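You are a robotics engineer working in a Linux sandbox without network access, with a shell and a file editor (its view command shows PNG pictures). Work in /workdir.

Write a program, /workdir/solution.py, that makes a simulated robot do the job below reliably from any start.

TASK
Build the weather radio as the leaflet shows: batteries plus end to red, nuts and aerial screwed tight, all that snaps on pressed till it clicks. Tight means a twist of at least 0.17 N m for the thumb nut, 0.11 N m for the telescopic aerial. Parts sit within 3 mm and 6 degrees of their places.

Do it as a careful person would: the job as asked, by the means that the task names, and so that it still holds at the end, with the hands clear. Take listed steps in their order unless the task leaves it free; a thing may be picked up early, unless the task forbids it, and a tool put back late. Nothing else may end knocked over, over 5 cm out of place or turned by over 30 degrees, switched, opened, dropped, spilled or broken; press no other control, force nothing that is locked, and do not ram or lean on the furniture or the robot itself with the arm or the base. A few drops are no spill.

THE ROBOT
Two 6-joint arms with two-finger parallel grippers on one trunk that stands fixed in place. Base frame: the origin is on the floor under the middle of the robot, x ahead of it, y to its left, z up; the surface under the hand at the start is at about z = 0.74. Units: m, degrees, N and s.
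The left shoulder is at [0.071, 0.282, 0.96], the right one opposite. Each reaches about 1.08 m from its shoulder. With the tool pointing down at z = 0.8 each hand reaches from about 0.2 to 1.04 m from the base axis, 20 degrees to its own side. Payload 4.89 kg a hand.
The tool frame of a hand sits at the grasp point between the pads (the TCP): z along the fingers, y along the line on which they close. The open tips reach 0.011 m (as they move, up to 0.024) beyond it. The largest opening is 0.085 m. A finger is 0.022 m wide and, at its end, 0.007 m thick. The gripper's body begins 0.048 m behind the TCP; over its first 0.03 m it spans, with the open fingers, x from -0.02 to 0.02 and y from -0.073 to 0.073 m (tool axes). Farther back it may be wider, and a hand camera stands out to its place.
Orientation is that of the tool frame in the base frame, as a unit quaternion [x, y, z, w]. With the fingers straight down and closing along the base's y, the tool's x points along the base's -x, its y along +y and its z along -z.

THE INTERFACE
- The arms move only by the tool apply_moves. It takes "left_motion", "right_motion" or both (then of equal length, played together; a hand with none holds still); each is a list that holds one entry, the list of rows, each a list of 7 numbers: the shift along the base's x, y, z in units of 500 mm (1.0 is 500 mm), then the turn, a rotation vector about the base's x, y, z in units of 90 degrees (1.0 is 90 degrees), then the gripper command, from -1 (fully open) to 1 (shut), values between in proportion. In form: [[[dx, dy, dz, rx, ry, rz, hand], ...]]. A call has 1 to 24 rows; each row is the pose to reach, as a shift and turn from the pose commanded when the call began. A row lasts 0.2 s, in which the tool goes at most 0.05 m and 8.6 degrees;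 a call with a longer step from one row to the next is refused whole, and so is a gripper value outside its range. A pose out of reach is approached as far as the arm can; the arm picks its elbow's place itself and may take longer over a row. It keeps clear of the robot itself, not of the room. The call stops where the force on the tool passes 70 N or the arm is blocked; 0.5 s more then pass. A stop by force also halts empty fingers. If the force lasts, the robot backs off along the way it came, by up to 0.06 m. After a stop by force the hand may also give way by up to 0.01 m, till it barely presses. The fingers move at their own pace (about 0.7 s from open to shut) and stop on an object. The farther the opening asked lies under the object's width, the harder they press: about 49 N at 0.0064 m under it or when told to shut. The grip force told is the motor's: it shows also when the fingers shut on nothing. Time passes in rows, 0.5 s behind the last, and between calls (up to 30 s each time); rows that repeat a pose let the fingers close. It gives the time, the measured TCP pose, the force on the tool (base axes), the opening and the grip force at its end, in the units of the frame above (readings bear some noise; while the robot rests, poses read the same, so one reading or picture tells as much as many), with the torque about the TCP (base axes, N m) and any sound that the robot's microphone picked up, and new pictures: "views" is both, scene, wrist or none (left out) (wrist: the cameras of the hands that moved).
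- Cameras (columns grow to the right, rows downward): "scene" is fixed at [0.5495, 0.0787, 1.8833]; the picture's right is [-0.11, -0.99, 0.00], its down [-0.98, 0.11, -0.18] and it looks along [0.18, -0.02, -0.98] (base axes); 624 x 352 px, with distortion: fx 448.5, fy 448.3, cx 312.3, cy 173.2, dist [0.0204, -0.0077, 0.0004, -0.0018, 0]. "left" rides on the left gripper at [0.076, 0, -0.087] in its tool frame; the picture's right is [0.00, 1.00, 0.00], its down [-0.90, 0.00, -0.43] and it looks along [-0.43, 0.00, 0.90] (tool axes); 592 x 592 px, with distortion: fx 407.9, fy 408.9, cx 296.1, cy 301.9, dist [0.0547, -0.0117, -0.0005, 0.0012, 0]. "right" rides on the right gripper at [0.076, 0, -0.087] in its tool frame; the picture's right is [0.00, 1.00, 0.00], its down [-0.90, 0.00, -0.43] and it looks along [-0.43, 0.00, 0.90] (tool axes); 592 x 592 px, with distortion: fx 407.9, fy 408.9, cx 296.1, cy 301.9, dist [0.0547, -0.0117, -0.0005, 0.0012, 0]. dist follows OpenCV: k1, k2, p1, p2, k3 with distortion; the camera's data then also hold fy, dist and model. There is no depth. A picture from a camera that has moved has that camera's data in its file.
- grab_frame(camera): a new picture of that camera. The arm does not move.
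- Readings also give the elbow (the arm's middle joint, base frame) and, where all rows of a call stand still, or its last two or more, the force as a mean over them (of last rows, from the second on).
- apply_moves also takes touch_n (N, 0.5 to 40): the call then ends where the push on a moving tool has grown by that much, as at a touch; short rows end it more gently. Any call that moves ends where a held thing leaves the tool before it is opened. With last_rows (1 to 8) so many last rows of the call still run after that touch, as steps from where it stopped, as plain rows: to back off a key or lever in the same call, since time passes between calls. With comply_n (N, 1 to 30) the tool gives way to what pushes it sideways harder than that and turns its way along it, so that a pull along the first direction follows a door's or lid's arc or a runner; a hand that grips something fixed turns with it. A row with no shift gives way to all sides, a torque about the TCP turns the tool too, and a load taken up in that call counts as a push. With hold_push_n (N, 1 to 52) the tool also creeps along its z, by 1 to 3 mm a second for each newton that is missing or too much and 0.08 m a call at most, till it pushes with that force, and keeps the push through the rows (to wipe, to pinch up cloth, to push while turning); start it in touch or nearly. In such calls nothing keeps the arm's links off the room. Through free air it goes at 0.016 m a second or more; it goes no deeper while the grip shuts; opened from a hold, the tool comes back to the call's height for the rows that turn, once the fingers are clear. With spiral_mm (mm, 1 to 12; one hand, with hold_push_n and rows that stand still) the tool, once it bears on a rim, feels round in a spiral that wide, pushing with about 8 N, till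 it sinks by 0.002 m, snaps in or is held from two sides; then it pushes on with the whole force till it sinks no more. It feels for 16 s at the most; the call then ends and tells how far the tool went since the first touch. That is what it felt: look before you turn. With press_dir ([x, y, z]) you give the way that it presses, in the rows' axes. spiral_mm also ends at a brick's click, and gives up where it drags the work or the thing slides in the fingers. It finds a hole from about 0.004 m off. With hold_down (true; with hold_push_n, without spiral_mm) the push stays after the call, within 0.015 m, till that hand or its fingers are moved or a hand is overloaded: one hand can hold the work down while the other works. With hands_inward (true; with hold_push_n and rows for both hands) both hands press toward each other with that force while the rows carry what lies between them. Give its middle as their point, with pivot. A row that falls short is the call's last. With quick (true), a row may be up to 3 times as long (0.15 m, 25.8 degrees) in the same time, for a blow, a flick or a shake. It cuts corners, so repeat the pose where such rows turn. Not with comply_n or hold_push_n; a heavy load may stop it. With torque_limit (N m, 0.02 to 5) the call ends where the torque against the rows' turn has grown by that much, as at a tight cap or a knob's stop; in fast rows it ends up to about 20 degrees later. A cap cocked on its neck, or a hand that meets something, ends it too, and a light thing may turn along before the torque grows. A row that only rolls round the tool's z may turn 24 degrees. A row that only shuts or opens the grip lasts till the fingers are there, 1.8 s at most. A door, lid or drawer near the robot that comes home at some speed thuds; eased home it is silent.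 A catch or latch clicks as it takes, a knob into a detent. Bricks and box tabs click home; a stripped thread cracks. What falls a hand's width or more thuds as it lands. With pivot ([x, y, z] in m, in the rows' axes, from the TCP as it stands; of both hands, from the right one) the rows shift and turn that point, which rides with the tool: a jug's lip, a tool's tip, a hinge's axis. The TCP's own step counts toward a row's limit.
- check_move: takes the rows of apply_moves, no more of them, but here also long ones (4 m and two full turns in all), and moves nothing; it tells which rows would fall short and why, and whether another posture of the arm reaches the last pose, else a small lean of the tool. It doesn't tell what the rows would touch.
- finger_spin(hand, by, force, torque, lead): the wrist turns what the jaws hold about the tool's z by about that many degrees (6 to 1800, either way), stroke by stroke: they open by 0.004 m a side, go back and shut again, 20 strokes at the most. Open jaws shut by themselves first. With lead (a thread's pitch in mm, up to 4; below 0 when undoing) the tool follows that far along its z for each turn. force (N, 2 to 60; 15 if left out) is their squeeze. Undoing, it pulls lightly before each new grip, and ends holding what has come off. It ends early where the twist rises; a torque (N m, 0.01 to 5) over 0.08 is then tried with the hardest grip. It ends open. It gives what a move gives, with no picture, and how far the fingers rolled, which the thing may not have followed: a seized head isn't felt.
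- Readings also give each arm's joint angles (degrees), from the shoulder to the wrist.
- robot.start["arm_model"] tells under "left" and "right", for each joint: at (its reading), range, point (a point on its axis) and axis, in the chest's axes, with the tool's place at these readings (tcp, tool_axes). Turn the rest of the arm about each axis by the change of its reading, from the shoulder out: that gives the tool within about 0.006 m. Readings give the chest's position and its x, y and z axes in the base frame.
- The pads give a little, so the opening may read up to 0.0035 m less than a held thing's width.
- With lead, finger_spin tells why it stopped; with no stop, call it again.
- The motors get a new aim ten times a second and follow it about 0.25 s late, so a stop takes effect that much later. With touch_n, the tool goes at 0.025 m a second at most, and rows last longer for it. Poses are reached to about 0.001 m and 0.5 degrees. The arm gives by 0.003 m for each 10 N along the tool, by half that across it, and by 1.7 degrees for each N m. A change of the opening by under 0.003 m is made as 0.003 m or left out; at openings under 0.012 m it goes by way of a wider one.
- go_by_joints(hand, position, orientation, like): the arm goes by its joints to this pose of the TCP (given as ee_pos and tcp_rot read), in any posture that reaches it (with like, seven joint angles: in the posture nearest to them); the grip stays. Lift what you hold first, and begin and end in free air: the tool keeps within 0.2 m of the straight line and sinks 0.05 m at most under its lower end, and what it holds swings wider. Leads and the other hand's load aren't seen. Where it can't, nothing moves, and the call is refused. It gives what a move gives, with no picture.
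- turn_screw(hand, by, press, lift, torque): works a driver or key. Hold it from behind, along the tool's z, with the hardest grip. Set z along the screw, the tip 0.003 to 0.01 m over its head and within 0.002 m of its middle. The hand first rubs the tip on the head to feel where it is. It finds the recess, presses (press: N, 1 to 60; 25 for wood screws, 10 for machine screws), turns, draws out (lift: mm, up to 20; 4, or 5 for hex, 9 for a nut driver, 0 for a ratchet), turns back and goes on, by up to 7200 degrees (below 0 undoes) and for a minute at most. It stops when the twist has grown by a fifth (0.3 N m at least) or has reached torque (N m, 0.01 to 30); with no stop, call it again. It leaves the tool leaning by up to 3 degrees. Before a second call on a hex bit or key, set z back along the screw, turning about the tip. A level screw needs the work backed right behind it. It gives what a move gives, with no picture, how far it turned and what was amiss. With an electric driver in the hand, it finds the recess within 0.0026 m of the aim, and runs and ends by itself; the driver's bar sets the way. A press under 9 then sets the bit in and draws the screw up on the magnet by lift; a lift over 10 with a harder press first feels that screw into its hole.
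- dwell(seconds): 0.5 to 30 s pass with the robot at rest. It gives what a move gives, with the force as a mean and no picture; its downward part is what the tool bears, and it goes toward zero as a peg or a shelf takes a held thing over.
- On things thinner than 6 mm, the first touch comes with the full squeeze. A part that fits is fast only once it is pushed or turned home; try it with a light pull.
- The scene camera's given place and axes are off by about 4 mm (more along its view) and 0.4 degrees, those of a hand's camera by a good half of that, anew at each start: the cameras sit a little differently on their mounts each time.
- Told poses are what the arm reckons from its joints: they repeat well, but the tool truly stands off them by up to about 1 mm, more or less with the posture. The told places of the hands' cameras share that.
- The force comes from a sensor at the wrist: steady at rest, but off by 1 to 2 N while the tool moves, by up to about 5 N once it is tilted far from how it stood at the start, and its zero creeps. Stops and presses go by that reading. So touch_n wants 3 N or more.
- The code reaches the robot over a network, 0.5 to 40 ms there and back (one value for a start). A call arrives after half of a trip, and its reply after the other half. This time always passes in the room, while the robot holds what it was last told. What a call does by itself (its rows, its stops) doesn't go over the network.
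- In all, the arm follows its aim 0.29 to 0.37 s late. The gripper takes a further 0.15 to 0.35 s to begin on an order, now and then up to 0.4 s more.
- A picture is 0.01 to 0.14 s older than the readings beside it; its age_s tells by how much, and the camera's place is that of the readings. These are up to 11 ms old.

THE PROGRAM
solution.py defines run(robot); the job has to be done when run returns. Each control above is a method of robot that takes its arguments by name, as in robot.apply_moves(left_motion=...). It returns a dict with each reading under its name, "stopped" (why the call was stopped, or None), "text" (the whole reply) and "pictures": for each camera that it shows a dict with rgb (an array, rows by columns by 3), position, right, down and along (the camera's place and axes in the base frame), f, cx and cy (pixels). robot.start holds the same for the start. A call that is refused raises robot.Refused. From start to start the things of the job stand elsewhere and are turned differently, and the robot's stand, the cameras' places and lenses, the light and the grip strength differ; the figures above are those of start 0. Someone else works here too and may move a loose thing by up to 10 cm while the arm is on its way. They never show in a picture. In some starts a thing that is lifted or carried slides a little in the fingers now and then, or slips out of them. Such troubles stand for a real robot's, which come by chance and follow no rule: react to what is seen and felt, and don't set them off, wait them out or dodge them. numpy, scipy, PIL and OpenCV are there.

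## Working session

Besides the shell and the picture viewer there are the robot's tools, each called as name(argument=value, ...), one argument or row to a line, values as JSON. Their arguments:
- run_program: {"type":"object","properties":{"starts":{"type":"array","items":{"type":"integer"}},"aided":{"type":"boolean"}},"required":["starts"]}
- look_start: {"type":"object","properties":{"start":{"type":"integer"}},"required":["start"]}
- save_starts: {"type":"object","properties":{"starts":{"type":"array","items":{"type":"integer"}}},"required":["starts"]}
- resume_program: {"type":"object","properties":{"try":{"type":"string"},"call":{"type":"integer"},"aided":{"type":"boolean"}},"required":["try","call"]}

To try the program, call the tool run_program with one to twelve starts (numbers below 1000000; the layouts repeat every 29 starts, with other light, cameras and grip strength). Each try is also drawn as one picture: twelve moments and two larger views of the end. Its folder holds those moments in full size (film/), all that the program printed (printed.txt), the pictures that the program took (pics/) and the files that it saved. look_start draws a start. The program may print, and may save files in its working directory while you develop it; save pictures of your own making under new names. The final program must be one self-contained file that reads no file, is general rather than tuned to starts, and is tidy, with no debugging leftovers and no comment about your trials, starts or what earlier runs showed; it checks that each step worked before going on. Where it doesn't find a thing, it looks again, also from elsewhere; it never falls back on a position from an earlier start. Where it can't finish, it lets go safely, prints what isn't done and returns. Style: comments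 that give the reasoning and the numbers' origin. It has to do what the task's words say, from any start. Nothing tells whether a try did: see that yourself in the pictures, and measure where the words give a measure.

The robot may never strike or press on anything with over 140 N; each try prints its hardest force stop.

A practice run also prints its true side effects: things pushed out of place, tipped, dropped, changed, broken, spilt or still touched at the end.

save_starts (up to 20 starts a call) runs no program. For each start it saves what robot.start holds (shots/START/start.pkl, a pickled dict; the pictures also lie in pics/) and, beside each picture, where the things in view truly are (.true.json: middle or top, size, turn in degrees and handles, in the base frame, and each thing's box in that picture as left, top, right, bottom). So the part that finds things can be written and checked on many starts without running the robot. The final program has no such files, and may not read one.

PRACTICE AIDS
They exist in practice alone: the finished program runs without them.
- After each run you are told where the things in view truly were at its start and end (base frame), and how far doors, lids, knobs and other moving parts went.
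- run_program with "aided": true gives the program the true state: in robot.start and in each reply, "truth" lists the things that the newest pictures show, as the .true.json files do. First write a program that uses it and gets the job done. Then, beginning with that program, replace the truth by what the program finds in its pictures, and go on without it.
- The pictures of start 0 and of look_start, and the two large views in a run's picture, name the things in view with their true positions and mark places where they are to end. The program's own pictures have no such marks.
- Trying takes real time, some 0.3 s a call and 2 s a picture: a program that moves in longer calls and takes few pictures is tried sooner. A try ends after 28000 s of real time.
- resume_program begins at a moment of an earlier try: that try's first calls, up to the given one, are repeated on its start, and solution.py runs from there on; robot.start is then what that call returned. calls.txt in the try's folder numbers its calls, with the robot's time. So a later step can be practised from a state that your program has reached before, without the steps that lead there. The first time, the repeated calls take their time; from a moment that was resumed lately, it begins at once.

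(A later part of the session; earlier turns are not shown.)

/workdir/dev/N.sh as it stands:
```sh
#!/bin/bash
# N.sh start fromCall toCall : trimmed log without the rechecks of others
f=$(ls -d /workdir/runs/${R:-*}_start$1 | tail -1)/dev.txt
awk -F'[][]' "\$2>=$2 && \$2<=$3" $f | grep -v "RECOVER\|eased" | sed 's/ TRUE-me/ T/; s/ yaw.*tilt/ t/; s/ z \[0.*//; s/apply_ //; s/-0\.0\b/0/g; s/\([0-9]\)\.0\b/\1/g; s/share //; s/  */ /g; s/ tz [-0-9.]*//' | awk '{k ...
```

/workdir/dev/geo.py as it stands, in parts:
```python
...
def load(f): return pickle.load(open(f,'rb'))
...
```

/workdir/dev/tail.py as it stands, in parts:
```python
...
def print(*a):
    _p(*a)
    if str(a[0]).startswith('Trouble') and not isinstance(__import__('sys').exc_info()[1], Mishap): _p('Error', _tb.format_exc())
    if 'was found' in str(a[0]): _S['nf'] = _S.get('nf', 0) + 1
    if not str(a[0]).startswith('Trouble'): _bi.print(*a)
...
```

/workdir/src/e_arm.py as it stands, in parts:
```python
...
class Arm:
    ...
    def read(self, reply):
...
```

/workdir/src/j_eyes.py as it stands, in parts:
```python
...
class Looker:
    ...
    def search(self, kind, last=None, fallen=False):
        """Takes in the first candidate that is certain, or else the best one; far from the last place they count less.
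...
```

```bash
cd /workdir/dev; python a4.py panel '0[23]?' | cut -c1-100; python a4.py loudspeaker '039' | cut -c1-100; cat tail.py | head -150
```

```text
224 L15 w54 f0.76 s0.76 c0.77 T-0 p-0 T 0.2 0.1
227 L15 w54 f0.70 s0.77 c0.81 T0 p0 T -0.4 0.2
228 L1 w54 f0.61 s0.83 c0.61 T2 p2 S2 p2 T -0.9 -1.3
229 L15 w54 f0.61 s0.56 SLID[-0.3 -1.0 -0.4] c0.82 T12 p3 p1 p1 T 0.1 0.9
230 L0 w54 f0.75 s0.78 c0.75 T-1 p-1 T -0.3 -0.4
231 L1 w54 f0.70 s0.76 c0.53 T-1 p-1 T -0.1 -0.3
232 L0 w54 f0.72 s0.74 c0.68 T0 p0 T 0.3 0.7
233 L0 w54 f0.73 s0.83 c0.63 T1 p1 T 0.4 -0.2
234 L15 w54 f0.66 s0.72 c0.51 T12 p6 p1 p1 T 0.3 -0.1
235 L0 w54 f0.68 s0.80 c0.66 T-0 p-0 T -0.2 -0.2
236 L0 w54 f0.70 s0.76 c0.60 T0 p0 T -0.0 -0.0
237 L0 w54 f0.65 s0.77 c0.69 T0 p-0 T -0.1 -0.3


# ============================ development logging (not part of the final file) ============================
import pickle as _pk, time as _tm, traceback as _tb
_S = dict(n=0, t=0.0, truth=None, f=None)
_TRUE = {'chassis': 'radio chassis', 'panel': 'radio panel', 'lid': 'battery lid', 'battery': 'radio battery', 'aerial': 'telescopic aerial',
         'crank': 'winding crank', 'bulb': 'alert lamp', 'cap': 'lamp dome', 'stand': 'parts rest', 'tray': 'battery rest'}
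import builtins as _bi
def _p(*a):
    with open('dev.txt', 'a') as f: _bi.print(f"[{_S['n']}]", *a, file=f)
def print(*a):
    _p(*a)
    if str(a[0]).startswith('Trouble') and not isinstance(__import__('sys').exc_info()[1], Mishap): _p('Error', _tb.format_exc())
    if 'was found' in str(a[0]): _S['nf'] = _S.get('nf', 0) + 1
    if not str(a[0]).startswith('Trouble'): _bi.print(*a)
def _r(v, k=1): return str(np.round(np.asarray(v, float), k).tolist()).replace(',', '')
def _rel(A, B, about=np.zeros(3), axes=np.eye(3)):
    return f"{_r((carry(B, about) - carry(A, about)) @ axes * 1000)}{_r(turn_between(A, B) @ axes)}"
def _true(t):
    c = [x for x in _S['truth'] or () if x['name'] == _TRUE.get(t.kind.name, t.kind.name)]
    if not c: return ''
    x = min(c, key=lambda x: np.linalg.norm(np.array(x['centre']) - t.middle))
    return f" TRUE-me {_r((np.array(x['centre']) - t.middle) * 1000, 0)} yaw {x['yaw']} tilt {x['tilt']} z {x['foot_top_z']}"
class _Rec:
    def __init__(s, robot):
        s.r, s.start, s.Refused = robot, robot.start, robot.Refused
        s.dump('start', {}, robot.start)
    def dump(s, name, kw, r):
        if _S['f'] is None: return
        d = dict(r); d['pictures'] = {c: {k: v for k, v in p.items() if k != 'rgb'} for c, p in (r.get('pictures') or {}).items()}
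        _pk.dump((name, kw, d), _S['f']); _S['f'].flush()
    def __getattr__(s, name):
        def call(**kw):
            r = getattr(s.r, name)(**kw); _S['n'] += 1; _S['t'] = r.get('time_s', _S['t'])
            if r.get('pictures') and r.get('truth') is not None: _S['truth'] = r['truth']
            s.dump(name, kw, r)
            side = kw.get('hand') or ('left' if 'left_motion' in kw else 'right')
            odd = [l[:230].replace('the left tool went since the first touch', 'went').replace('the right tool went since the first touch', 'went').replace('the twist at the wrist', 'twist') for l in r['text'].split('\n') if l and 'joints allow' not in l and not l.startswith(('time_s', 'left_', 'right_', 'chest', 'strokes', 'picture', 'stops so far'))]
            odd = ['touch' if 'as much as was asked' in l else l for l in odd]
            opts = {k[:6]: round(v, 2) for k, v in kw.items() if not k.endswith('motion') and k not in ('views', 'press_dir', 'hand', 'force', 'lead')}
            if odd or 'hold_push_n' in kw or 'torque_limit' in kw:
                _p('   ', side[0], name[:6], opts, 'at', _r(np.array(r[side + '_ee_pos']) * 1000), 'F', _r(r[side + '_force']), 'tz', r[side + '_wrist_torque'][2], 'w', r[side + '_grip_width'], '|', '; '.join(odd))
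            return r
        return call
def _wrap(cls, name, before=None, after=None):
    f = getattr(cls, name)
    def g(s, *a, **k):
        m = before(s, *a, **k) if before else None
        r = f(s, *a, **k)
        if after: after(s, m, r, *a, **k)
        return r
    setattr(cls, name, g)
def _h(h): return f"{h.arm.side[0]} lean {angle(h.tool[:3, 2], -Z):.0f} w {h.grip.width * 1000:.0f} open {h.opening * 1000:.0f} cost {h.cost:.1f} at {_r(h.tool[:3, 3], 3)}"
_find, _fit = find, fit
def find(views, bench, kind, *a):
    r = _find(views, bench, kind, *a); _p('  find', kind.name, f'{r[0]:.2f}', '' if r[1] is None else _r(r[1].middle, 3) + _r(r[1].T[2, :3], 2) + _true(r[1])); return r
_wrap(Looker, 'refit', lambda s, t, *a: t.T, lambda s, T0, r, t, v, *a: _p('  refit', t.kind.name, len(v), f'share {r:.2f}', _rel(T0, t.T, t.shape.middle), _true(t) if t.kind.name != 'chassis' else ''))
_wrap(Looker, 'sight_load', None, lambda s, m, r, arm, v, H, *a: _p('  sight', f'share {r[1]:.2f}', _rel(H, r[0], arm.load.shape.middle), _true(arm.load)))
_wrap(Looker, 'follow_load', None, lambda s, m, r, arm, v: arm.in_hand is not arm.first_sight[0] and _p('  SLID', _rel(arm.first_sight[0], arm.in_hand, arm.load.shape.middle), _true(arm.load)))
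class _Quit(BaseException): pass
def _search(s, k, *a):
    _p('SEARCH', k.name)
    if _S.get('nf', 0) >= 2: raise _Quit('gave up searching')
_wrap(Looker, 'search', _search)
_wrap(Builder, 'take', lambda s, t, h: _p(' take', t.kind.name, _h(h)), lambda s, m, r, t, h: _p(f'  gripped {h.arm.opening * 1000:.1f} F', _r(h.arm.force)))
_wrap(Builder, 'put_down', lambda s, h: _p(' put_down', _h(h)))
_wrap(Builder, 'insert', lambda s, t, st, h: _p(' insert', t.kind.name, _h(h)))
_wrap(Builder, 'lower', None, lambda s, m, r, arm, tool, st, fr: _p('  lowered', r, _rel(tool, arm.T, axes=s.chassis.T[:3, :3]), 'F', _r(arm.force), s.sounds))
_wrap(Builder, 'approach', lambda s, t, h: _p(' approach', t.kind.name, _h(h)))
_wrap(Builder, 'touch_top', None, lambda s, m, r, t, *a: _p(f'  top high {r[2] * 1000:.1f} z {r[0].T[2, 3] * 1000:.1f}'))
_wrap(Arm, 'ease', None, lambda s, m, r, rest: _p(f'  eased z {s.T[2, 3] * 1000:.1f} F', _r(s.force - rest)))
def _insp(s, T0, r, t, st, arm):
    T, sh = _fit([_S['view']], t.shape, t.T, ASKEW / 2, neighbours(s.bench.bodies(t), t.shape, t.T))
    _p('  inspect', t.kind.name, f'share {sh:.2f}', _rel(t.T, T, t.shape.middle, s.chassis.T[:3, :3]), _true(t))
_wrap(Builder, 'inspect', lambda s, t, st, arm: t.T, _insp)
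_wrap(Builder, 'free', lambda s, t: _p('FREE', t.kind.name))
_wrap(Looker, 'examine', None, lambda s, m, r, t, v: _p('  examined', t.kind.name, f'{r:.2f}', _r(t.middle, 3), 'up', _r(t.T[2, :3], 2), _true(t)))
def _snap(s, m, view, arm):
    _S['view'] = view; b = s.bench
    d = dict(n=_S['n'], side=arm.side, pic={k: v for k, v in arm.pictures[arm.side].items() if k != 'rgb'}, truth=_S['truth'], low=b.low, high=b.high, solids=s.chassis and s.chassis.shape.solids,
             things=[(t.kind.name, t.T, t.seat, t.lost, t.fallen) for t in b.things],
             arms=[dict({k: getattr(a, k) for k in ('T', 'opening', 'asked', 'mount_error', 'top_colour', 'in_hand', 'first_sight')}, hold=a.hold and a.hold._replace(arm=None, grip=tuple(a.hold.grip))[:], load=b.things.index(a.load) if a.load in b.things else None) for a in s.arms])
    if _S.get('cl') is not b.clutter: _S['cl'] = b.clutter; d['clutter'] = (np.packbits(b.clutter == 0), b.foreign, b.on_top)
    with open('snaps.pkl', 'ab') as f: _pk.dump(d, f)
_wrap(Looker, 'look', None, _snap)
_wrap(Looker, 'relocate_radio', lambda s: _p('RELOCATE'))
def _step(s, st):
    _S['b'] = s; _p('STEP', STEPS.index(st), st.kind.name, f"cpu {_tm.process_time():.0f} t {_S['t']:.0f}")
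_wrap(Builder, 'work', _step)
_wrap(Builder, 'recover', lambda s: _p('RECOVER'))
import random as _rd
_rng = _rd.Random(1)
def _drop(s, arm, why):
    t = arm.load; arm.load = None; t.lost = t.fallen = True; _p('  SABOTAGE', why, t.kind.name)
    return t
def _sab_pick(s, m, r, t, hold):
    arm = hold.arm
    if getattr(t, 'mode', None) is None:
        t.mode = _rng.choice(globals().get('MODES', ['tilt', 'tilt', 'move', 'hover', 'flip'])) if _rng.random() < globals().get('SAB', 0) and t.kind.name in globals().get('ONLY', KINDS) else ''
        if t.mode == 'flip' and not t.kind.hollow: t.mode = 'tilt'
    mode = t.mode
    if mode in ('tilt', 'move'):
        t.mode = ''
        if mode == 'tilt' and t.shape.radius < 0.07:
            for a in _rng.sample([50, 40, -35, -25], 4):
                G = raised(arm.T, 0.012) @ spin(Y, a)
                if arm.reaches(G) and angle(G[:3, 2], -Z) < 55 and s.bench.room(arm.spheres(G, 0.06), t).min() > 0.005: arm.move(G); break
            _drop(s, arm, mode); arm.set_fingers(arm.opening + 0.012); arm.follow([arm.T] * 3)
        else:
            d = unit((s.chassis.middle - t.middle) * (1, 1, 0)) * 0.012 + 0.008 * Z
            _drop(s, arm, mode); arm.asked = arm.opening + 0.012; arm.follow([pose(d * k) @ arm.T for k in range(1, 5)])
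        raise Mishap(f'the {t.kind.name} was dropped on purpose')
_wrap(Builder, 'pick', None, _sab_pick)
def _sab_lower(s, arm, tool, st, fr):
    t = arm.load
    if getattr(t, 'mode', '') == 'hover':
        t.mode = ''; G = pose((_rng.uniform(-.03, .03), _rng.uniform(-.03, .03), 0.005)) @ arm.T
        if s.bench.room(arm.spheres(G, arm.opening + .012), t).min() > 0.004: arm.move(G)
        _drop(s, arm, 'hover'); arm.set_fingers(arm.opening + 0.012); arm.follow([arm.T] * 3)
        raise Mishap(f'the {t.kind.name} was dropped on purpose')
_wrap(Builder, 'lower', _sab_lower)
def _sab_insert(s, t, st, hold):
    if getattr(t, 'mode', '') == 'flip':
        t.mode = ''; _p('  SABOTAGE flip', t.kind.name); s.put_aside(hold.arm)
        for _ in range(4):
            sp = s.bench.spots(t, t.middle); legs = plan(s.bench, s.arms, t, [T for T in sp if T[2, 2] < -0.9], sp)
            if t.T[2, 2] < -0.9 or not legs: break
            s.carry_over(t, legs)
        t.lost = t.fallen = True
        raise Mishap(f'the {t.kind.name} was flipped on purpose')
_wrap(Builder, 'insert', _sab_insert)
_run = run
def _skipping(robot):
    b = Builder(robot); bad = []
    if b.attempt(b.take_stock):
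        for st in STEPS:
            if not b.attempt(b.work, st):
                bad.append(st.kind.name); b.attempt(b.recover); b.sounds.clear()
                b.bench.things = [t for t in b.bench.things if not t.lost]
                if STEPS.index(st) < 9: break
    b.attempt(b.leave); print('Not done:', bad)
def _restore(B):
    import base64, zlib
    s = _pk.loads(zlib.decompress(base64.b64decode(RESUME))); b = B.bench; c = s['clutter']
    b.low, b.high, b.foreign, b.on_top, b.carved = s['low'], s['high'], c[1], c[2], True
    b.clutter = ndimage.distance_transform_edt(np.unpackbits(c[0])[:b.clutter.size].reshape(b.clutter.shape) == 0) * b.grid.cell
    for name, T, seat, lost, fallen in s['things']:
        t = Thing(KINDS[name], T); t.seat, t.lost, t.fallen = seat, lost, fallen; b.things.append(t)
        if seat is not None and name != 'chassis': t.seat = min((st.seat for st in STEPS), key=lambda x: np.abs(x - seat).sum())
    if len(s['solids']) != len(CHASSIS.solids):Traceback (most recent call last):
  File "/workdir/dev/a4.py", line 4, in <module>
    L=open(d+'/dev.txt').read().splitlines(); cur=None; first=''
      ~~~~^^^^^^^^^^^^^^
FileNotFoundError: [Errno 2] No such file or directory: '/workdir/runs/020_start87/dev.txt'
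```

```bash
cd /workdir/runs; for d in 039_* 027_*; do echo -n "$d: "; grep -h "inspect loudspeaker\|inspect panel\|inspect dynamo\|inspect tuner" $d/dev.txt | sed 's/.*inspect \(...\).* share [0-9.]* \[[^ ]* [^ ]* \([^]]*\)\].*tilt/\1 \2 t/; s/0\.//g' | tr '\n' ' '; echo; done; grep "^\[114\]" 039_start228/dev.txt | cut -c1-420
```

```text
039_start224: dyn 4 t 0 z [746, 799] lou 1.0 t 0 z [746, 779] tun -1.0 t 0 z [758, 799] pan 4 t 0 z [782, 81] 
039_start227: dyn 4 t 0 z [746, 799] lou 6 t 0 z [746, 779] tun -1.1 t 0 z [758, 799] pan 1 t 0 z [782, 81] 
039_start228: dyn 1 t 0 z [746, 799] lou 2.3 t 0 z [746, 779] tun 1 t 0 z [758, 799] pan 1.5 t 0 z [782, 81] 
039_start229: dyn 1 t 0 z [746, 799] lou 5 t 0 z [746, 779] tun -6 t 0 z [758, 799] pan 4 t 0 z [782, 81] 
039_start230: dyn -5 t 0 z [746, 799] lou 2 t 0 z [746, 779] tun -7 t 0 z [758, 799] pan 7 t 0 z [782, 81] 
039_start231: dyn -1 t 0 z [746, 799] lou -2 t 0 z [746, 779] tun -7 t 0 z [758, 799] pan 1 t 0 z [782, 81] 
039_start232: dyn 1 t 0 z [746, 799] lou 3 t 0 z [746, 779] tun -3 t 0 z [758, 799] pan 4 t 0 z [782, 81] 
039_start233: dyn 7 t 0 z [746, 799] lou 1.3 t 0 z [746, 779] tun 7 t 0 z [758, 799] pan 1.1 t 0 z [782, 81] 
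039_start234: dyn -3 t 0 z [746, 799] lou 9 t 0 z [746, 779] tun 3 t 0 z [758, 799] pan 1.0 t 0 z [782, 81] 
039_start235: dyn 6 t 0 z [746, 799] lou 1.0 t 0 z [746, 779] tun -1.2 t 0 z [758, 799] pan -3 t 0 z [782, 81] 
039_start236: dyn -0 t 0 z [746, 799] lou 3 t 0 z [746, 779] tun -0 t 0 z [758, 799] pan 5 t 0 z [782, 81] 
039_start237: dyn -2 t 0 z [746, 799] lou 5 t 0 z [746, 779] tun -4 t 0 z [758, 799] pan -0 t 0 z [782, 81] 
027_start149: dyn 4 t 0 z [746, 799] lou 9 t 0 z [746, 779] tun 3 t 0 z [758, 799] pan 4 t 0 z [782, 81] 
027_start152: dyn 4 t 0 z [746, 799] lou 8 t 0 z [746, 779] tun -9 t 0 z [758, 799] pan 1 t 0 z [782, 81] 
027_start154: dyn -9 t 0 z [746, 799] lou -3 t 0 z [746, 779] tun -1.0 t 0 z [758, 799] pan -4 t 0 z [782, 81] 
027_start155: dyn 4 t 0 z [746, 799] lou 6 t 0 z [746, 779] tun -7 t 0 z [758, 799] pan 4 t 0 z [782, 81] 
027_start156: dyn -4 t 0 z [746, 799] lou 1 t 0 z [746, 779] tun -1.1 t 0 z [758, 799] pan -5 t 0 z [782, 81] 
027_start158: dyn -3 t 0 z [746, 799] lou 1.1 t 0 z [746, 779] tun -7 t 0 z [758, 799] pan 4 t 0 z [782, 81] 
027_start159: dyn 2 t 0 z [746, 799] lou 1.2 t 0 z [746, 779] tun -9 t 0 z [758, 799] pan 2 t 0 z [782, 81] 
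027_start160: dyn -2 t 0 z [746, 799] lou 6 t 0 z [746, 779] tun -8 t 0 z [758, 799] pan 1 t 0 z [782, 81] 
027_start161: dyn -1 t 0 z [746, 799] lou 7 t 0 z [746, 779] tun -8 t 0 z [758, 799] pan 5 t 0 z [782, 81] 
027_start163: dyn -1 t 0 z [746, 799] lou 9 t 0 z [746, 779] tun -1.3 t 0 z [758, 799] pan 2 t 0 z [782, 81] 
027_start164: dyn -8 t 0 z [746, 799] lou 1 t 0 z [746, 779] tun -1.4 t 0 z [758, 799] pan -5 t 0 z [782, 81] 
027_start165: dyn 2 t 0 z [746, 799] lou 8 t 0 z [746, 779] tun -7 t 0 z [758, 799] pan 5 t 0 z [782, 81] 
[114]     r apply_ {'hold_p': 8, 'spiral': 3} at [685.1 112.5 784.5] F [-0.2 -0.1 0.6] tz -0.01 w 0.0535 | went: [-0.0016, -0.0015, 0.0001]; stopped in row 6 (right hand): it sank and bears again, or is held from two sides; the commanded pose is now the measured one
```

```bash
cd /workdir/dev; cat > t1.py <<'E'
import sys,pickle
def stream(p):
    f=open(p,'rb')
    while True:
        try: yield pickle.load(f)
        except EOFError: return
d=sys.argv[1]; names=sys.argv[2].split(','); lo=int(sys.argv[3]) if len(sys.argv)>3 else 0; hi=int(sys.argv[4]) if len(sys.argv)>4 else 99999
last={}
for n,(name,kw,r) in enumerate(stream(f'/workdir/runs/{d}/log.pkl')):
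    if not lo<=n<=hi: continue
    if r.get('pictures') and r.get('truth'):
        for nm in names:
            s=[(x['centre'],x['yaw'],x['tilt'],x['foot_top_z']) for x in r['truth'] if x['name']==nm]
            if s and s!=last.get(nm): print(n,nm,*s); last[nm]=s
E
python t1.py 039_start228 "loudspeaker,radio panel,thumb nut,radio chassis" 105 560 | sed 's/0\././g' | cut -c1-170 | head -60;  ./N.sh 228 448 520
```

```text
109 loudspeaker ([.685, .113, .806], -47.0, 1, [.788, .823])
109 radio panel ([.92, .354, .754], 96.0, 0, [.74, .768])
109 thumb nut ([.921, -.048, .748], 79.0, 0, [.74, .756]) ([.705, -.041, .748], 135.0, 0, [.74, .756])
109 radio chassis ([.778, .094, .769], 3.0, 0, [.74, .798])
119 loudspeaker ([.686, .113, .762], -47.0, 0, [.746, .779])
119 radio chassis ([.777, .094, .769], 3.0, 0, [.74, .798])
143 loudspeaker ([.687, .115, .762], -47.0, 0, [.746, .779])
143 radio chassis ([.778, .096, .769], 3.0, 0, [.74, .798])
209 loudspeaker ([.686, .115, .762], -47.0, 0, [.746, .779])
209 radio chassis ([.777, .096, .769], 3.0, 0, [.74, .798])
375 radio panel ([.92, .354, .754], 97.0, 0, [.74, .768])
379 radio panel ([.738, .094, .84], 3.0, 1, [.824, .855])
388 radio panel ([.738, .093, .796], 3.0, 0, [.782, .81])
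412 loudspeaker ([.686, .116, .762], -46.0, 0, [.746, .779])
412 radio panel ([.738, .094, .796], 4.0, 0, [.782, .81])
412 radio chassis ([.777, .097, .769], 4.0, 0, [.74, .798])
427 loudspeaker ([.687, .116, .762], -46.0, 0, [.746, .779])
427 radio chassis ([.778, .097, .769], 4.0, 0, [.74, .798])
458 loudspeaker ([.687, .115, .762], -46.0, 0, [.746, .779])
458 radio panel ([.739, .094, .796], 4.0, 0, [.782, .81])
458 radio chassis ([.779, .096, .769], 4.0, 0, [.74, .798])
505 thumb nut ([.921, -.048, .748], 79.0, 0, [.74, .756]) ([.704, -.041, .748], 135.0, 1, [.74, .756])
509 thumb nut ([.921, -.048, .748], 79.0, 0, [.74, .756]) ([.657, .077, .842], -177.0, 1, [.834, .85])
520 thumb nut ([.921, -.048, .748], 79.0, 0, [.74, .756]) ([.657, .077, .8], -178.0, 0, [.792, .808])
520 radio chassis ([.778, .097, .769], 4.0, 0, [.74, .798])
530 thumb nut ([.921, -.048, .748], 79.0, 0, [.74, .756]) ([.657, .078, .794], 17.0, 0, [.786, .802])
552 thumb nut ([.921, -.048, .748], 79.0, 0, [.74, .756]) ([.657, .077, .794], 17.0, 0, [.786, .802])
552 radio chassis ([.778, .096, .769], 4.0, 0, [.74, .798])
[448] l {'touch_': 4} at [875.8 101.8 814.2] F [0.4 -1.2 0.5] w 0.0505 | touch
[449] l {'hold_p': 6} at [876 101.7 814] F [-0.6 -1.3 5.5] w 0.0505 | 
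[450] l {'hold_p': 8, 'spiral': 5} at [877.4 103.2 812.6] F [0.6 -1.1 1.5] w 0.0502 | went: [0.0013, 0.0015, -0.0015]; stopped in 
[451] l {'hold_p': 20} at [877.8 102.4 811.5] F [0.2 -3.3 17.2] w 0.0502 | 
[452] l {'hold_p': 20} at [879 103.1 811.5] F [2 0.8 19.6] w 0.0502 | 
[455] lowered True [2 1.4 1.1][-0.6 1.3 2.5] F [0 -1.5 -0.1] []
[458] refit chassis 1 0.61 [0.8 0.3 0][0 0 0.9] 
[458] inspect lid 0.94 [0.1 -0.9 -0.2][0.2 4 0.9] T [1 -1 0] t 3
[458] approach lid l lean 0 w 0 open 0 cost 0 at [0.877 0.104 0.836]
[460] refit chassis 1 0.83 [2 -0.6 0][0 0 0.1] 
[462] l {'touch_': 4} at [878.8 103.1 829.1] F [-0.6 -2 1.7] w 0 | touch
[462] top high 0.8 z 829.1
[463] l {'hold_p': 15} at [879.3 103.1 828.7] F [-3.3 -0.9 14.8] w 0 | 
[464] l {'hold_p': 25} at [879.2 103 828.7] F [-3.2 0.5 24.8] w 0 | 
[465] l {'hold_p': 35} at [879.3 103 828.7] F [-5.6 1.5 34.6] w 0 | 
[466] l {'hold_p': 45} at [880.3 103.2 828.4] F [-3 0.1 43.9] w 0 | 
[467] l {'hold_p': 50} at [880.5 103.1 828.4] F [-4.4 0.5 49.5] w 0 | 
[471] Trouble: the lid does not click.
[471] STEP 8 lid cpu 71 t 933
[471] take lid l lean 1 w 50 open 72 cost 0.3 at [0.878 0.103 0.812]
[473] refit lid 1 0.90 [0.1 0 0.1][0.5 3.7 0.4] T [1 -1 0] t 3
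[475] refit lid 2 0.92 [0.1 0 0][-0.2 0.5 0] T [1 -1 0] t 3
[477] gripped 50.2 F [0.5 -1.6 1.4]
[478] sight 0.99 [-0.3 -0.2 -0.1][0 0 0] T [1 0 0] t 3
[479] l {} at [879.5 102.5 842.2] F [0.6 -1.3 -0.1] w 0.0389 | stopped in row 4 (left hand): the held thing left the tool; the com
[479] Trouble: the lid slipped out of the fingers.
[479] SEARCH lid
[484] find lid 0.55 [0.878 0.103 0.79][0 0 1] T [2 0 0] t 0
[490] examined lid 0.78 [0.878 0.103 0.79] up [0.03 0 1] T [2 0 0] t 0
[490] approach lid l lean 0 w 0 open 0 cost 0 at [0.878 0.103 0.835]
[492] refit chassis 1 0.77 [0 -0.1 0][0 0 -0.2] 
[494] l {'touch_': 4} at [879.4 103.1 826.9] F [0.2 -1.6 1.3] w 0 | touch
[494] top high -1.4 z 826.9
[495] l {'hold_p': 15} at [879.8 103.4 825.7] F [-4 -1 14] w 0 | heard: snap
[498] STEP 9 thumb nut cpu 79 t 997
[498] take thumb nut l lean 0 w 25 open 47 cost 0 at [0.704 -0.041 0.767]
[500] refit thumb nut 1 0.82 [-0.7 -0.5 0][0 0 0] T [1 0 0] t 0
[502] refit thumb nut 2 0.80 [-0.1 0.3 0][0 0 0] T [1 0 0] t 0
[504] gripped 24.8 F [0 -1.7 0.5]
[505] sight 0.72 [0.2 -0.2 0][0 0 0] T [1 0 0] t 1
[506] insert thumb nut l lean 1 w 25 open 47 cost 0 at [0.656 0.076 0.817]
[509] sight 0.73 [0.1 -0.1 -0.4][0 0.1 0] T [1 1 1] t 1
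[509] refit chassis 1 0.64 [1.1 1.2 0][0 0 0.1] 
[512] l {'touch_': 4} at [657.3 76.6 823.3] F [-0.7 -1.3 0.2] w 0.0248 | touch
[513] l {'hold_p': 6} at [656.7 77 819.2] F [-3.8 -1.4 5.5] w 0.0248 | 
[514] l {'hold_p': 6} at [656.7 77 819.2] F [-1.6 -0.6 5.5] w 0.0248 | 
[515] l {'hold_p': 8, 'spiral': 3} at [656.1 77.1 819.1] F [-0.5 -1.4 1.3] w 0.0248 | went: [-0.0007, 0.0002, -0.0001]; stopped in
[516] l {'hold_p': 6} at [656.1 77.1 819] F [-1.8 -0.9 4.7] w 0.0248 | 
[517] lowered True [-1.1 0.1 2.2][0.2 -0.8 -0.4] F [-0.1 -1.1 0.8] []
[520] refit chassis 1 0.60 [-0.6 -1.1 0][0 0 -0.2] 
[520] inspect thumb nut 0.86 [0.7 0.3 0.6][-0.7 -2.2 0] T [0 1 3] t 0
[520] approach thumb nut l lean 0 w 25 open 47 cost 0 at [0.657 0.076 0.817]
```

```bash
cd /workdir/dev; cat > t2.py <<'E'
import glob,re,sys,os
for d in sorted(sum([glob.glob(f'/workdir/runs/{a}_start*') for a in sys.argv[1:]],[])):
    if not os.path.exists(d+'/dev.txt'): continue
    L=open(d+'/dev.txt').read().splitlines(); low={}; top={}; st=None
    for l in L:
        if m:=re.search(r'STEP (\d+)',l): st=int(m[1])
        if m:=re.search(r' (?:insert|approach) .* (.) lean (\d+)',l): side=m[1]
        if m:=re.search(r'lowered True \[(\S+) (\S+) (\S+)\]\[',l): low[st]=side+m[3]
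        if m:=re.search(r'top high (\S+)',l): top[st]=side+m[1]
    print(d[-3:],*[low.get(k,'-') for k in (0,1,2,3,7,9,10,17)],'|',*[top.get(k,'-') for k in (9,10,17)])
E
python t2.py 027 039; python - <<'E'
import pickle,glob
for d in sorted(glob.glob('/workdir/runs/039_*')):
    n,k,r=pickle.load(open(d+'/log.pkl','rb')); print(d[-3:], r['chest position'], r['chest axes'])
E
```

```text
149 r0.2 r0.3 l0.5 r0.7 l0.5 r0.1 r0.4 r-0.6 | r-1.2 r-0.9 l-0.1
152 r0.7 l-0.0 l0.7 r0.5 l0.4 l0.1 r0.1 l-0.7 | l-0.0 r-0.5 l0.5
154 r-0.5 l0.0 l-0.2 r0.4 l-0.2 l0.2 r0.0 r-0.7 | l-0.4 r-0.2 l-0.6
155 r0.4 l0.3 l0.3 r0.0 l1.4 l-0.3 r-0.1 l-0.6 | l-0.6 r-0.7 l-0.7
156 l-0.5 r-0.6 l-1.0 r0.1 l-0.6 r-0.8 l-0.4 r-0.7 | r-0.9 l-0.6 r-0.5
158 r0.2 r0.3 l1.7 l1.2 l0.5 l0.9 l-0.4 r0.8 | l1.3 l0.3 l1.6
159 r0.5 l1.3 l-0.0 r1.2 l0.3 r0.3 r-0.3 l-0.1 | l-0.3 r-1.7 l0.2
160 r0.5 r0.1 l0.5 r0.2 l2.3 l-0.0 r-0.1 r-0.6 | l-0.5 r-1.4 l0.2
161 r0.3 r0.1 l-0.2 r0.5 l0.5 r-0.1 r0.2 r0.1 | r-0.4 r-0.5 l-0.2
163 r0.4 r0.2 l-0.2 r1.2 l-0.2 l0.3 r0.1 l-0.6 | l0.2 r0.2 l0.2
164 l0.1 l0.2 l1.1 l0.9 l0.4 l0.1 l0.4 l-0.1 | l-0.3 l-0.6 l0.1
165 r0.2 r-0.1 l0.1 r-0.0 l0.3 l0.0 l-0.4 l-0.7 | l-0.4 l-0.4 l-0.4
224 r0.1 r-0.1 l-0.1 r0.3 l-0.4 r-0.3 l0.1 l-0.2 | l-1.0 l-0.8 l-0.7
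227 r-0.1 r0.2 l0.3 r0.5 l0.4 r0.2 r0.4 r-0.3 | l-1.4 r0.1 l-0.9
228 l0.5 r2.3 l1.0 r1.2 l1.9 l2.2 - - | l2.6 - -
229 r0.2 r1.4 l0.9 r0.9 l-0.3 l-0.1 r-0.5 l-1.2 | l-0.2 r-0.5 l0.5
230 r0.3 l-0.7 l0.3 r-0.0 l-0.0 r-0.7 r0.4 r-0.3 | r-0.2 r0.7 r-0.0
231 l-0.0 l-0.6 l1.0 r-0.1 l0.0 l-0.3 l1.0 l0.3 | l-1.2 l-0.3 l-1.9
232 r0.1 l0.2 l0.1 r0.4 l0.5 l-0.2 r0.1 - | l0.0 r-0.0 -
233 r1.1 r0.8 l0.9 l1.0 l1.3 l0.3 l0.9 r0.4 | l0.2 l0.4 l-0.5
234 r0.5 l1.1 l1.1 r1.9 l0.5 l0.7 l0.7 l0.8 | l-0.4 l-0.2 l-0.8
235 r0.5 r0.3 l0.0 r0.9 l-0.5 l-0.3 r-0.4 r-0.3 | l0.3 r-0.4 l0.5
236 r0.0 r0.1 l0.6 r0.5 l-0.2 r0.1 r0.1 r0.7 | r0.5 r0.7 l-0.6
237 r0.1 r0.0 l-0.4 r0.9 l-0.3 l-0.2 r-0.1 r-0.4 | l-0.5 r-0.1 l-0.5
224 [-0.0001, -0.0, 0.96] [[1.0, 0.0, 0.0], [0.0, 1.0, 0.0], [0.0, 0.0, 1.0]]
227 [-0.0002, -0.0001, 0.96] [[1.0, 0.0, 0.0], [0.0, 1.0, 0.0], [0.0, 0.0, 1.0]]
228 [0.0001, -0.0001, 0.96] [[1.0, 0.0, 0.0], [0.0, 1.0, 0.0], [0.0, 0.0, 1.0]]
229 [0.0001, 0.0001, 0.9601] [[1.0, 0.0, 0.0], [0.0, 1.0, 0.0], [0.0, 0.0, 1.0]]
230 [0.0001, -0.0001, 0.9599] [[1.0, 0.0, 0.0], [0.0, 1.0, 0.0], [0.0, 0.0, 1.0]]
231 [0.0001, -0.0001, 0.96] [[1.0, 0.0, 0.0], [0.0, 1.0, 0.0], [0.0, 0.0, 1.0]]
232 [0.0003, -0.0002, 0.96] [[1.0, 0.0, 0.0], [0.0, 1.0, 0.0], [0.0, 0.0, 1.0]]
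233 [-0.0, 0.0002, 0.9599] [[1.0, 0.0, 0.0], [0.0, 1.0, 0.0], [0.0, 0.0, 1.0]]
234 [0.0001, -0.0, 0.96] [[1.0, 0.0, 0.0], [0.0, 1.0, 0.0], [0.0, 0.0, 1.0]]
235 [-0.0002, -0.0, 0.96] [[1.0, 0.0, 0.0], [0.0, 1.0, 0.0], [0.0, 0.0, 1.0]]
236 [0.0, 0.0001, 0.96] [[1.0, 0.0, 0.0], [0.0, 1.0, 0.0], [0.0, 0.0, 1.0]]
237 [0.0, 0.0, 0.9602] [[1.0, 0.0, 0.0], [0.0, 1.0, 0.0], [0.0, 0.0, 1.0]]
```

```bash
cd /workdir/dev; for r in 026 027 039; do python a4.py lid $r | cut -c1-110; done; grep -h "inspect lid" ../runs/0{26,27,39}_*/dev.txt | sed 's/.*share//; s/TRUE-me//; s/yaw.*tilt/t/; s/ z .*//' | paste - - 
```

```text
116 L0 w10 f0.99 s1.00 c0.84 T3 p3 S0 p*-1 T 1.0 1.0
118 L1 w10 f0.97 s0.94 SLID[0.5 0.3 0.1] c0.83 T3 p1 p1 p*0 T -0.1 0.3
124 L1 w10 f0.97 s1.00 c0.88 T6 p5 S2 p0 p0 T -0.1 -0.2
128 L15 w50 f0.94 s0.95 c0.52 T4 p0 p0 p*-1 T 0.2 0.6
133 L30 w50 f0.85 s0.85 c0.55 T3 p0 p0 p-0 T 0.0 0.0
138 L1 w10 f0.98 s0.99 c0.86 T4 p3 S-0 p*-2 T 1.0 -0.7
139 L30 w10 f0.91 s0.97 c0.57 T3 p3 S1 p0 p0 p*-0 T 1.1 -0.7
149 L30 w10 f0.94 s0.97 c0.57 T4 p4 S1 p*-1 T -0.9 0.8
152 L0 w10 f0.98 s0.99 c0.78 T4 p3 S0 p-0 T 0.7 2.4
154 L0 w10 f0.94 s0.96 c0.82 T4 p4 S1 p-0 p-0 T -0.6 0.2
155 L15 w10 f0.98 s0.98 c0.73 T4 p4 S1 p0 T 0.6 -2.0
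156 L15 w10 f0.97 s0.99 c0.76 T4 p2 p2 S0 p*-1 T 0.0 0.7
158 L30 w10 f0.96 s0.96 SLID[0.5 0.6 0.4] c0.62 T2 p2 S0 p0 T 0.5 1.3
159 L30 w50 f0.83 s0.90 c0.51 T4 p3 p2 S0 p*-1 T 0.7 -3.7
160 L15 w50 f0.93 s0.95 c0.49 T0 p0 p*-1 T 0.4 0.7
161 L0 w10 f0.97 s1.00 c0.81 T4 p3 S0 p*-1 T -0.3 0.8
163 L15 w10 f0.97 s0.99 c0.68 T4 p3 S0 p-1 T 2.1 0.8
164 L30 w10 f0.97 s0.94 c0.59 T0 p0 p*-1 T -0.5 -0.3
165 L15 w50 f0.72 s0.95 c0.56 T4 p3 S-2 T 4.0 -2.9
224 L15 w10 f0.98 s0.97 c0.69 T3 p3 S0 p*-1 T 0.3 1.5
227 L30 w50 f0.89 s0.84 c0.50 T3 p2 S-0 p*-2 T 0.1 -0.0
228 L16 w50 f0.91 s0.95 c0.53 T2 p2 S-1 p-1 T -1.4 1.2
228 L1 w50 f0.29 s0.94 SLID[-0.9 -0.8 -0.2] c0.41 T2 p2 S0 p-1 p-1 T 2.0 1.4
229 L0 w10 f0.99 s1.00 c0.85 T3 p2 p2 S0 p*-1 T 1.0 -1.1
230 L15 w50 f0.93 s0.95 c0.64 T4 p4 S2 p2 T -0.1 -0.6
231 L1 w10 f0.98 s0.99 c0.81 T5 p5 S2 p*-0 T 1.3 -0.5
232 L0 w10 f0.95 s0.98 c0.88 T1 p0 p0 T 0.2 0.2
233 L30 w50 f0.73 s0.90 c0.49 T5 p4 p4 S-0 p*-2 T 3.2 -1.1
234 L1 w10 f0.96 s0.98 c0.79 T1 p1 p*-1 T 0.9 0.4
235 L15 w50 f0.91 s0.96 c0.47 T3 p3 S0 p-1 T 0.2 0.1
236 L30 w10 f0.98 s0.96 c0.66 T4 p4 S-0 p*-2 T 0.1 -0.8
237 L0 w10 f0.98 s1.00 c0.82 T4 p3 p3 S0 p*-1 T 0.4 -0.2
 1.00 [-0.2 -0.0 0.0][-0.0 0.8 -0.1]   [1.0 -1.0 -0.0] t 0	 0.99 [-0.3 0.5 0.6][-0.9 0.3 0.4]   [1.0 -1.0 1.0] t 0
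 0.97 [-0.5 -0.2 0.9][-1.0 1.2 0.2]   [-1.0 0.0 1.0] t 0	 1.00 [-0.1 -0.4 -0.4][-0.1 -0.1 -0.1]   [1.0 -0.0 -0.0] t 0
 1.00 [0.1 0.3 -1.2][-0.8 0.1 -0.4]   [0.0 0.0 0.0] t 0	 0.99 [-0.3 0.3 1.8][-0.4 0.6 0.0]   [-1.0 -1.0 -1.0] t 0
 0.98 [-0.7 -1.2 0.3][-0.9 0.6 -0.1]   [-2.0 -2.0 1.0] t 0	 0.98 [0.1 -1.9 0.5][-0.2 0.1 -0.2]   [0.0 -1.0 0.0] t 0
 0.98 [0.4 0.7 0.9][-0.9 0.1 -0.2]   [1.0 -2.0 -0.0] t 0	 0.99 [-0.2 0.4 0.5][-0.4 0.1 -0.2]   [1.0 1.0 -0.0] t 0
 0.99 [0.3 -0.8 0.6][-0.8 -0.0 0.1]   [-0.0 -1.0 -0.0] t 0	 0.97 [0.8 1.6 2.8][1.5 -0.2 -0.2]   [-1.0 2.0 -0.0] t 0
 0.96 [0.7 -0.7 1.0][-2.0 0.3 0.2]   [2.0 -0.0 1.0] t 2	 1.00 [-0.1 -1.3 -0.5][0.4 0.4 -0.5]   [-1.0 -1.0 -0.0] t 0
 1.00 [-0.2 1.8 -0.3][-0.7 -0.2 0.3]   [3.0 -1.0 -0.0] t 0	 0.98 [0.0 -0.3 1.6][-1.0 -0.3 -0.2]   [-0.0 -1.0 0.0] t 0
 0.95 [0.8 -1.9 2.8][-1.2 0.1 -0.1]   [-1.0 -3.0 -0.0] t 0	 0.96 [-0.6 -0.1 -0.2][0.0 -0.2 -0.1]   [-0.0 1.0 0.0] t 0
 0.99 [0.8 0.0 -0.1][-0.9 -0.1 0.6]   [0.0 -2.0 0.0] t 0	 0.98 [0.8 -0.6 1.0][-1.2 0.1 -0.4]   [0.0 -2.0 -0.0] t 0
 0.99 [-0.6 -0.4 -0.2][-0.2 -0.4 -0.3]   [-1.0 0.0 0.0] t 0	 0.99 [-0.9 -1.1 -0.8][0.0 5.5 -0.4]   [-2.0 -2.0 0.0] t 4
 0.94 [0.1 -0.9 -0.2][0.2 4.0 0.9]   [1.0 -1.0 0.0] t 3	 0.95 [0.6 -1.0 1.6][-1.2 0.2 -0.3]   [-1.0 -1.0 -0.0] t 0
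 0.99 [-0.1 -1.3 1.9][0.3 3.1 0.2]   [2.0 -0.0 3.0] t 3	 0.98 [1.0 0.4 2.5][-2.0 -0.1 -0.3]   [1.0 -2.0 1.0] t 0
 0.98 [-0.1 0.1 -0.5][0.2 0.4 -0.0]   [-0.0 0.0 0.0] t 0	 0.99 [-0.9 0.9 0.4][-0.3 -0.5 -0.4]   [-1.0 -0.0 1.0] t 0
 0.98 [0.3 0.3 1.3][-1.5 -0.1 -0.1]   [1.0 -1.0 0.0] t 0	 0.99 [0.2 0.6 0.1][-0.4 -0.7 0.4]   [1.0 -1.0 -0.0] t 0
 0.96 [0.3 -0.9 0.5][-0.4 0.1 -0.2]   [-1.0 -1.0 0.0] t 0	 0.96 [0.5 -0.5 2.3][-1.4 0.1 -0.1]   [-1.0 -3.0 -0.0] t 0
```

```bash
cd /workdir; cat src/g_find.py; grep -n "ASKEW\|^FLAT" src/c_view.py; sed -n '/^def fit(/,/^def calibrate/p' src/c_view.py
```

```text
# ---------------------------------------------------------------------------------------------
# Finding things
# ---------------------------------------------------------------------------------------------

class Grid:
    """Square cells on a level plane; a row holds one y."""

    def __init__(self, low, high, cell):
        self.origin, self.cell = np.array(low[:2], float), cell
        self.size = tuple(int(n) + 1 for n in (np.array(high[:2]) - self.origin) / cell)

    def points(self, z):
        rows, columns = np.indices(self.size[::-1])
        return np.dstack([self.origin[0] + self.cell * columns, self.origin[1] + self.cell * rows, 0 * rows + z])

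    def index(self, points):
        at = np.clip(np.round((points[..., :2] - self.origin) / self.cell).astype(int), 0, np.subtract(self.size, 1))
        return at[..., 1], at[..., 0]


def stencils(shape, rest, cell):
    """A resting shape seen from straight above: (colour, height, mask) for each colour that shows low down,
    and the mask of a band around it."""
    gap = 0.003 + 0.08 * shape.radius                     # large things have wide shadows
    half = int((shape.radius + gap + 0.008) / cell)
    grid = Grid([-half * cell] * 2, [(half + 0.5) * cell] * 2, cell)
    eye = 30 * Z
    depth, solid = shape.cast(carry(inverse(rest), eye), unit(grid.points(0).reshape(-1, 3) - eye) @ rest[:3, :3])
    tint = np.where(depth < np.inf, shape.tint[solid], -1).reshape(grid.size)
    height = carry(rest, shape.centre)[solid, 2].reshape(grid.size)
    masks = [(t, np.median(height[tint == t]), tint == t) for t in np.unique(tint) if t > TINT['top']]
    outside = cv2.distanceTransform(np.uint8(tint < 0), cv2.DIST_L2, 3) * cell
    return ([m for m in masks if m[2].sum() > 0.035 * (tint >= 0).sum() and m[1] < 0.06],
            (outside > gap) & (outside < gap + 0.007))


def guesses(views, explained, kind, rest, low, high, level, allowed):
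    """Allowed poses between two corners where a resting thing would account for the colours that are not yet
    explained, with nothing strange around it: (merit, pose) each."""
    grid = Grid(low, high, max(0.002, kind.shape.radius / 30))
    masks, band = stencils(kind.shape, rest, grid.cell)
    layers = []
    for tint, z, mask in masks:
        seen = sum(view.flattened(1, grid, level + z) for view in views)
        like = sum(view.flattened(view.likeness(tint) * (1 - 0.8 * known), grid, level + z)
                   for view, known in zip(views, explained))
        layers.append(((like + 0.03) / (seen + 0.2), np.float32(mask) / mask.sum(), 1 / len(masks)))
    # The thing's own flanks hide part of the band, so each cell of it counts as the best view shows it.
    z = level + min(0.02, carry(rest, kind.shape.middle)[2])
    clear = np.max([view.flattened(known, grid, z) for view, known in zip(views, explained)], 0)
    clear[sum(view.flattened(1, grid, z) for view in views) < 0.5] = 0.6
    layers.append((clear, np.float32(band) / band.sum(), 0.5))
    found, points, middle = [], grid.points(level), (len(band) - 1) / 2
    headings = kind.headings(rest, np.clip(0.5 / kind.shape.radius, 5, 15))
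    for half in np.array_split(headings, 1 + (headings[-1] > 180)):         # ends can look much alike
        merits = np.ones((len(half), *clear.shape), np.float32)
        for merit, heading in zip(merits, half):
            M = cv2.getRotationMatrix2D((middle, middle), -float(heading), 1)
            for like, mask, power in layers:
                merit *= np.maximum(cv2.filter2D(like, -1, cv2.warpAffine(mask, M, mask.shape)), 1e-4) ** power
        best = merits.max(0) * allowed(points)
        for _ in range(7):
            row, column = map(int, np.unravel_index(best.argmax(), best.shape))
            heading = half[merits[:, row, column].argmax()]
            found.append((best[row, column] ** (2 / 3), pose(points[row, column]) @ spin(Z, heading) @ rest))
            cv2.circle(best, (column, row), int(max(0.015, 0.4 * kind.shape.radius) / grid.cell), 0, -1)
    return found


FLAT = np.array([0.01, 0.01, 1e-4, 1e-4, 1e-4, 0.2])          # leeway of a thing that rests on something level
ASKEW = np.array([0.008, 0.008, 0.006, 0.2, 0.2, 0.2])        # and of one that may lie on an edge or a rib


def best_fit(fits):
    """Of some (pose, share of the edges found), the best."""
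    return max(fits, key=lambda found: np.nan_to_num(found[1]))


def settle(views, bench, kind, T):
    """Fits a thing that isn't on the bench yet as it rests on what is under it, or askew if that is uneven.
    More freedom always fits a little better, and must make up for that."""
    shape, reaches = kind.shape, (int(7 + 90 * kind.shape.radius), 8, 5, 3)
    T = raised(T, bench.support(shape, T) - carry(T, shape.corners)[..., 2].min())
    near = neighbours(bench.bodies(), shape, T)
    fits = [fit(views, shape, T, FLAT, near, reaches, 200)]
    if bench.uneven(Thing(kind, fits[0][0])):
        T, share = fit(views, shape, raised(T, 0.003), ASKEW, near, reaches, 200)
        fits.append((T, 0.92 * share))
    return best_fit(fits)


def fit_tipped(views, bench, thing):
    """Fits a thing that may lean on a rim or a rib, from starts tipped to all sides, and again from the best of them."""
    near, tip = neighbours(bench.bodies(thing), thing.shape, thing.T), min(0.3, 0.01 / thing.shape.radius)
    T, share = fit(views, thing.shape, thing.T, ASKEW, near, most=200)
    for _ in range(2):
        starts = [twisted(T, np.r_[0, 0, 0, carry(spin(Z, heading), tip * X)], carry(T, thing.shape.middle))
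                  for heading in range(0, 360, 60)]
        T, share = best_fit([(T, share)] + [fit(views, thing.shape, start, ASKEW, near, most=200) for start in starts])
    return T, share


def find(views, bench, kind, low, high, rests, levels, fallen=False):
    """The likeliest thing of a kind besides those known, and its merit (0 to 1). What has fallen may lie anywhere."""
    allowed = bench.allowed(*bench.things * fallen)
    explained = [view.explained(bench.bodies()) for view in views]
    found = [guess for rest in rests for level in levels
             for guess in guesses(views, explained, kind, rest, low, high, level, allowed)
             if abs(bench.support(kind.shape, guess[1]) - level) < 0.018]
    best = (0.0, None)
    for merit, T in sorted(found, key=lambda guess: -guess[0])[:14 * len(rests)]:
        if merit > best[0]:
            T, share = settle(views, bench, kind, T)
            if merit * share > best[0] and not bench.taken(carry(T, kind.shape.middle)):
                best = (merit * share, Thing(kind, T))
    return best


def neighbours(bodies, shape, T, within=0.04):
    """The bodies close enough to a shape to hide part of it or to show behind it."""
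    middle = carry(T, shape.middle)[None]
    return [(other, at) for other, at in bodies if other.distance(carry(inverse(at), middle))[0] < shape.radius + within]


def top_bounds(views):
    """The corners of the part of the work top that holds the kit: its front and left edge as seen, and behind and
    to the right as far as the views go. The floor can look like the top, but the top's edge lies between them."""
    grid = Grid((0.4, -0.7), (1.2, 0.75), 0.004)
    labels = ndimage.label(np.any([ndimage.binary_erosion(view.flattened(view.plain, grid, TABLE) > 0.9) for view in views], 0))[0]
    top = labels == 1 + np.bincount(labels.ravel())[1:].argmax()
    front = np.percentile(top.argmax(1)[top.sum(1) > 20], 15) - 2
    left = len(top) + 1 - np.percentile(top[::-1].argmax(0)[top.sum(0) > 20], 15)
    return grid.origin + (front * grid.cell, 0), np.array([1.2, grid.origin[1] + left * grid.cell])
def fit(views, shape, T, leeway, others=(), reaches=(12, 8, 5, 3, 3), most=500, axes=np.eye(3)):
    """Moves a shape till its edges lie on those of the views. leeway: how far it is expected to be off,
    as a shift (m) and a turn (rad) along the axes. Returns the pose and the share of edges found, which is
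    NaN if there are hardly any in view."""
    axes = np.kron(np.eye(2), axes)
    stiffness = axes / np.square(leeway) @ axes.T
    moved, share = np.zeros(6), 0.0
    for reach in reaches:
        outlines = [Outline(view, shape, T, others, most) for view in views]
        if sum(len(o.points) for o in outlines) < 12:
            return T, np.nan
        for _ in range(2):
            about = carry(T, shape.middle)
            offset, weight = map(np.concatenate, zip(*(o.match(T, reach) for o in outlines)))
            J = np.vstack([o.slopes(T, about) for o in outlines])
            w = robust(offset, weight, reach) / 10          # neighbouring samples err alike, some ten in a row
            twist = np.linalg.solve(J.T @ (J * w[:, None]) + stiffness, J.T @ (w * offset) - stiffness @ moved)
            T, moved = twisted(T, twist, about), moved + twist
            share = np.mean((weight > 0) * np.exp(-0.5 * ((offset - J @ twist) / 1.5) ** 2))
    return T, share


def calibrate(views, arms, shape, T):
```

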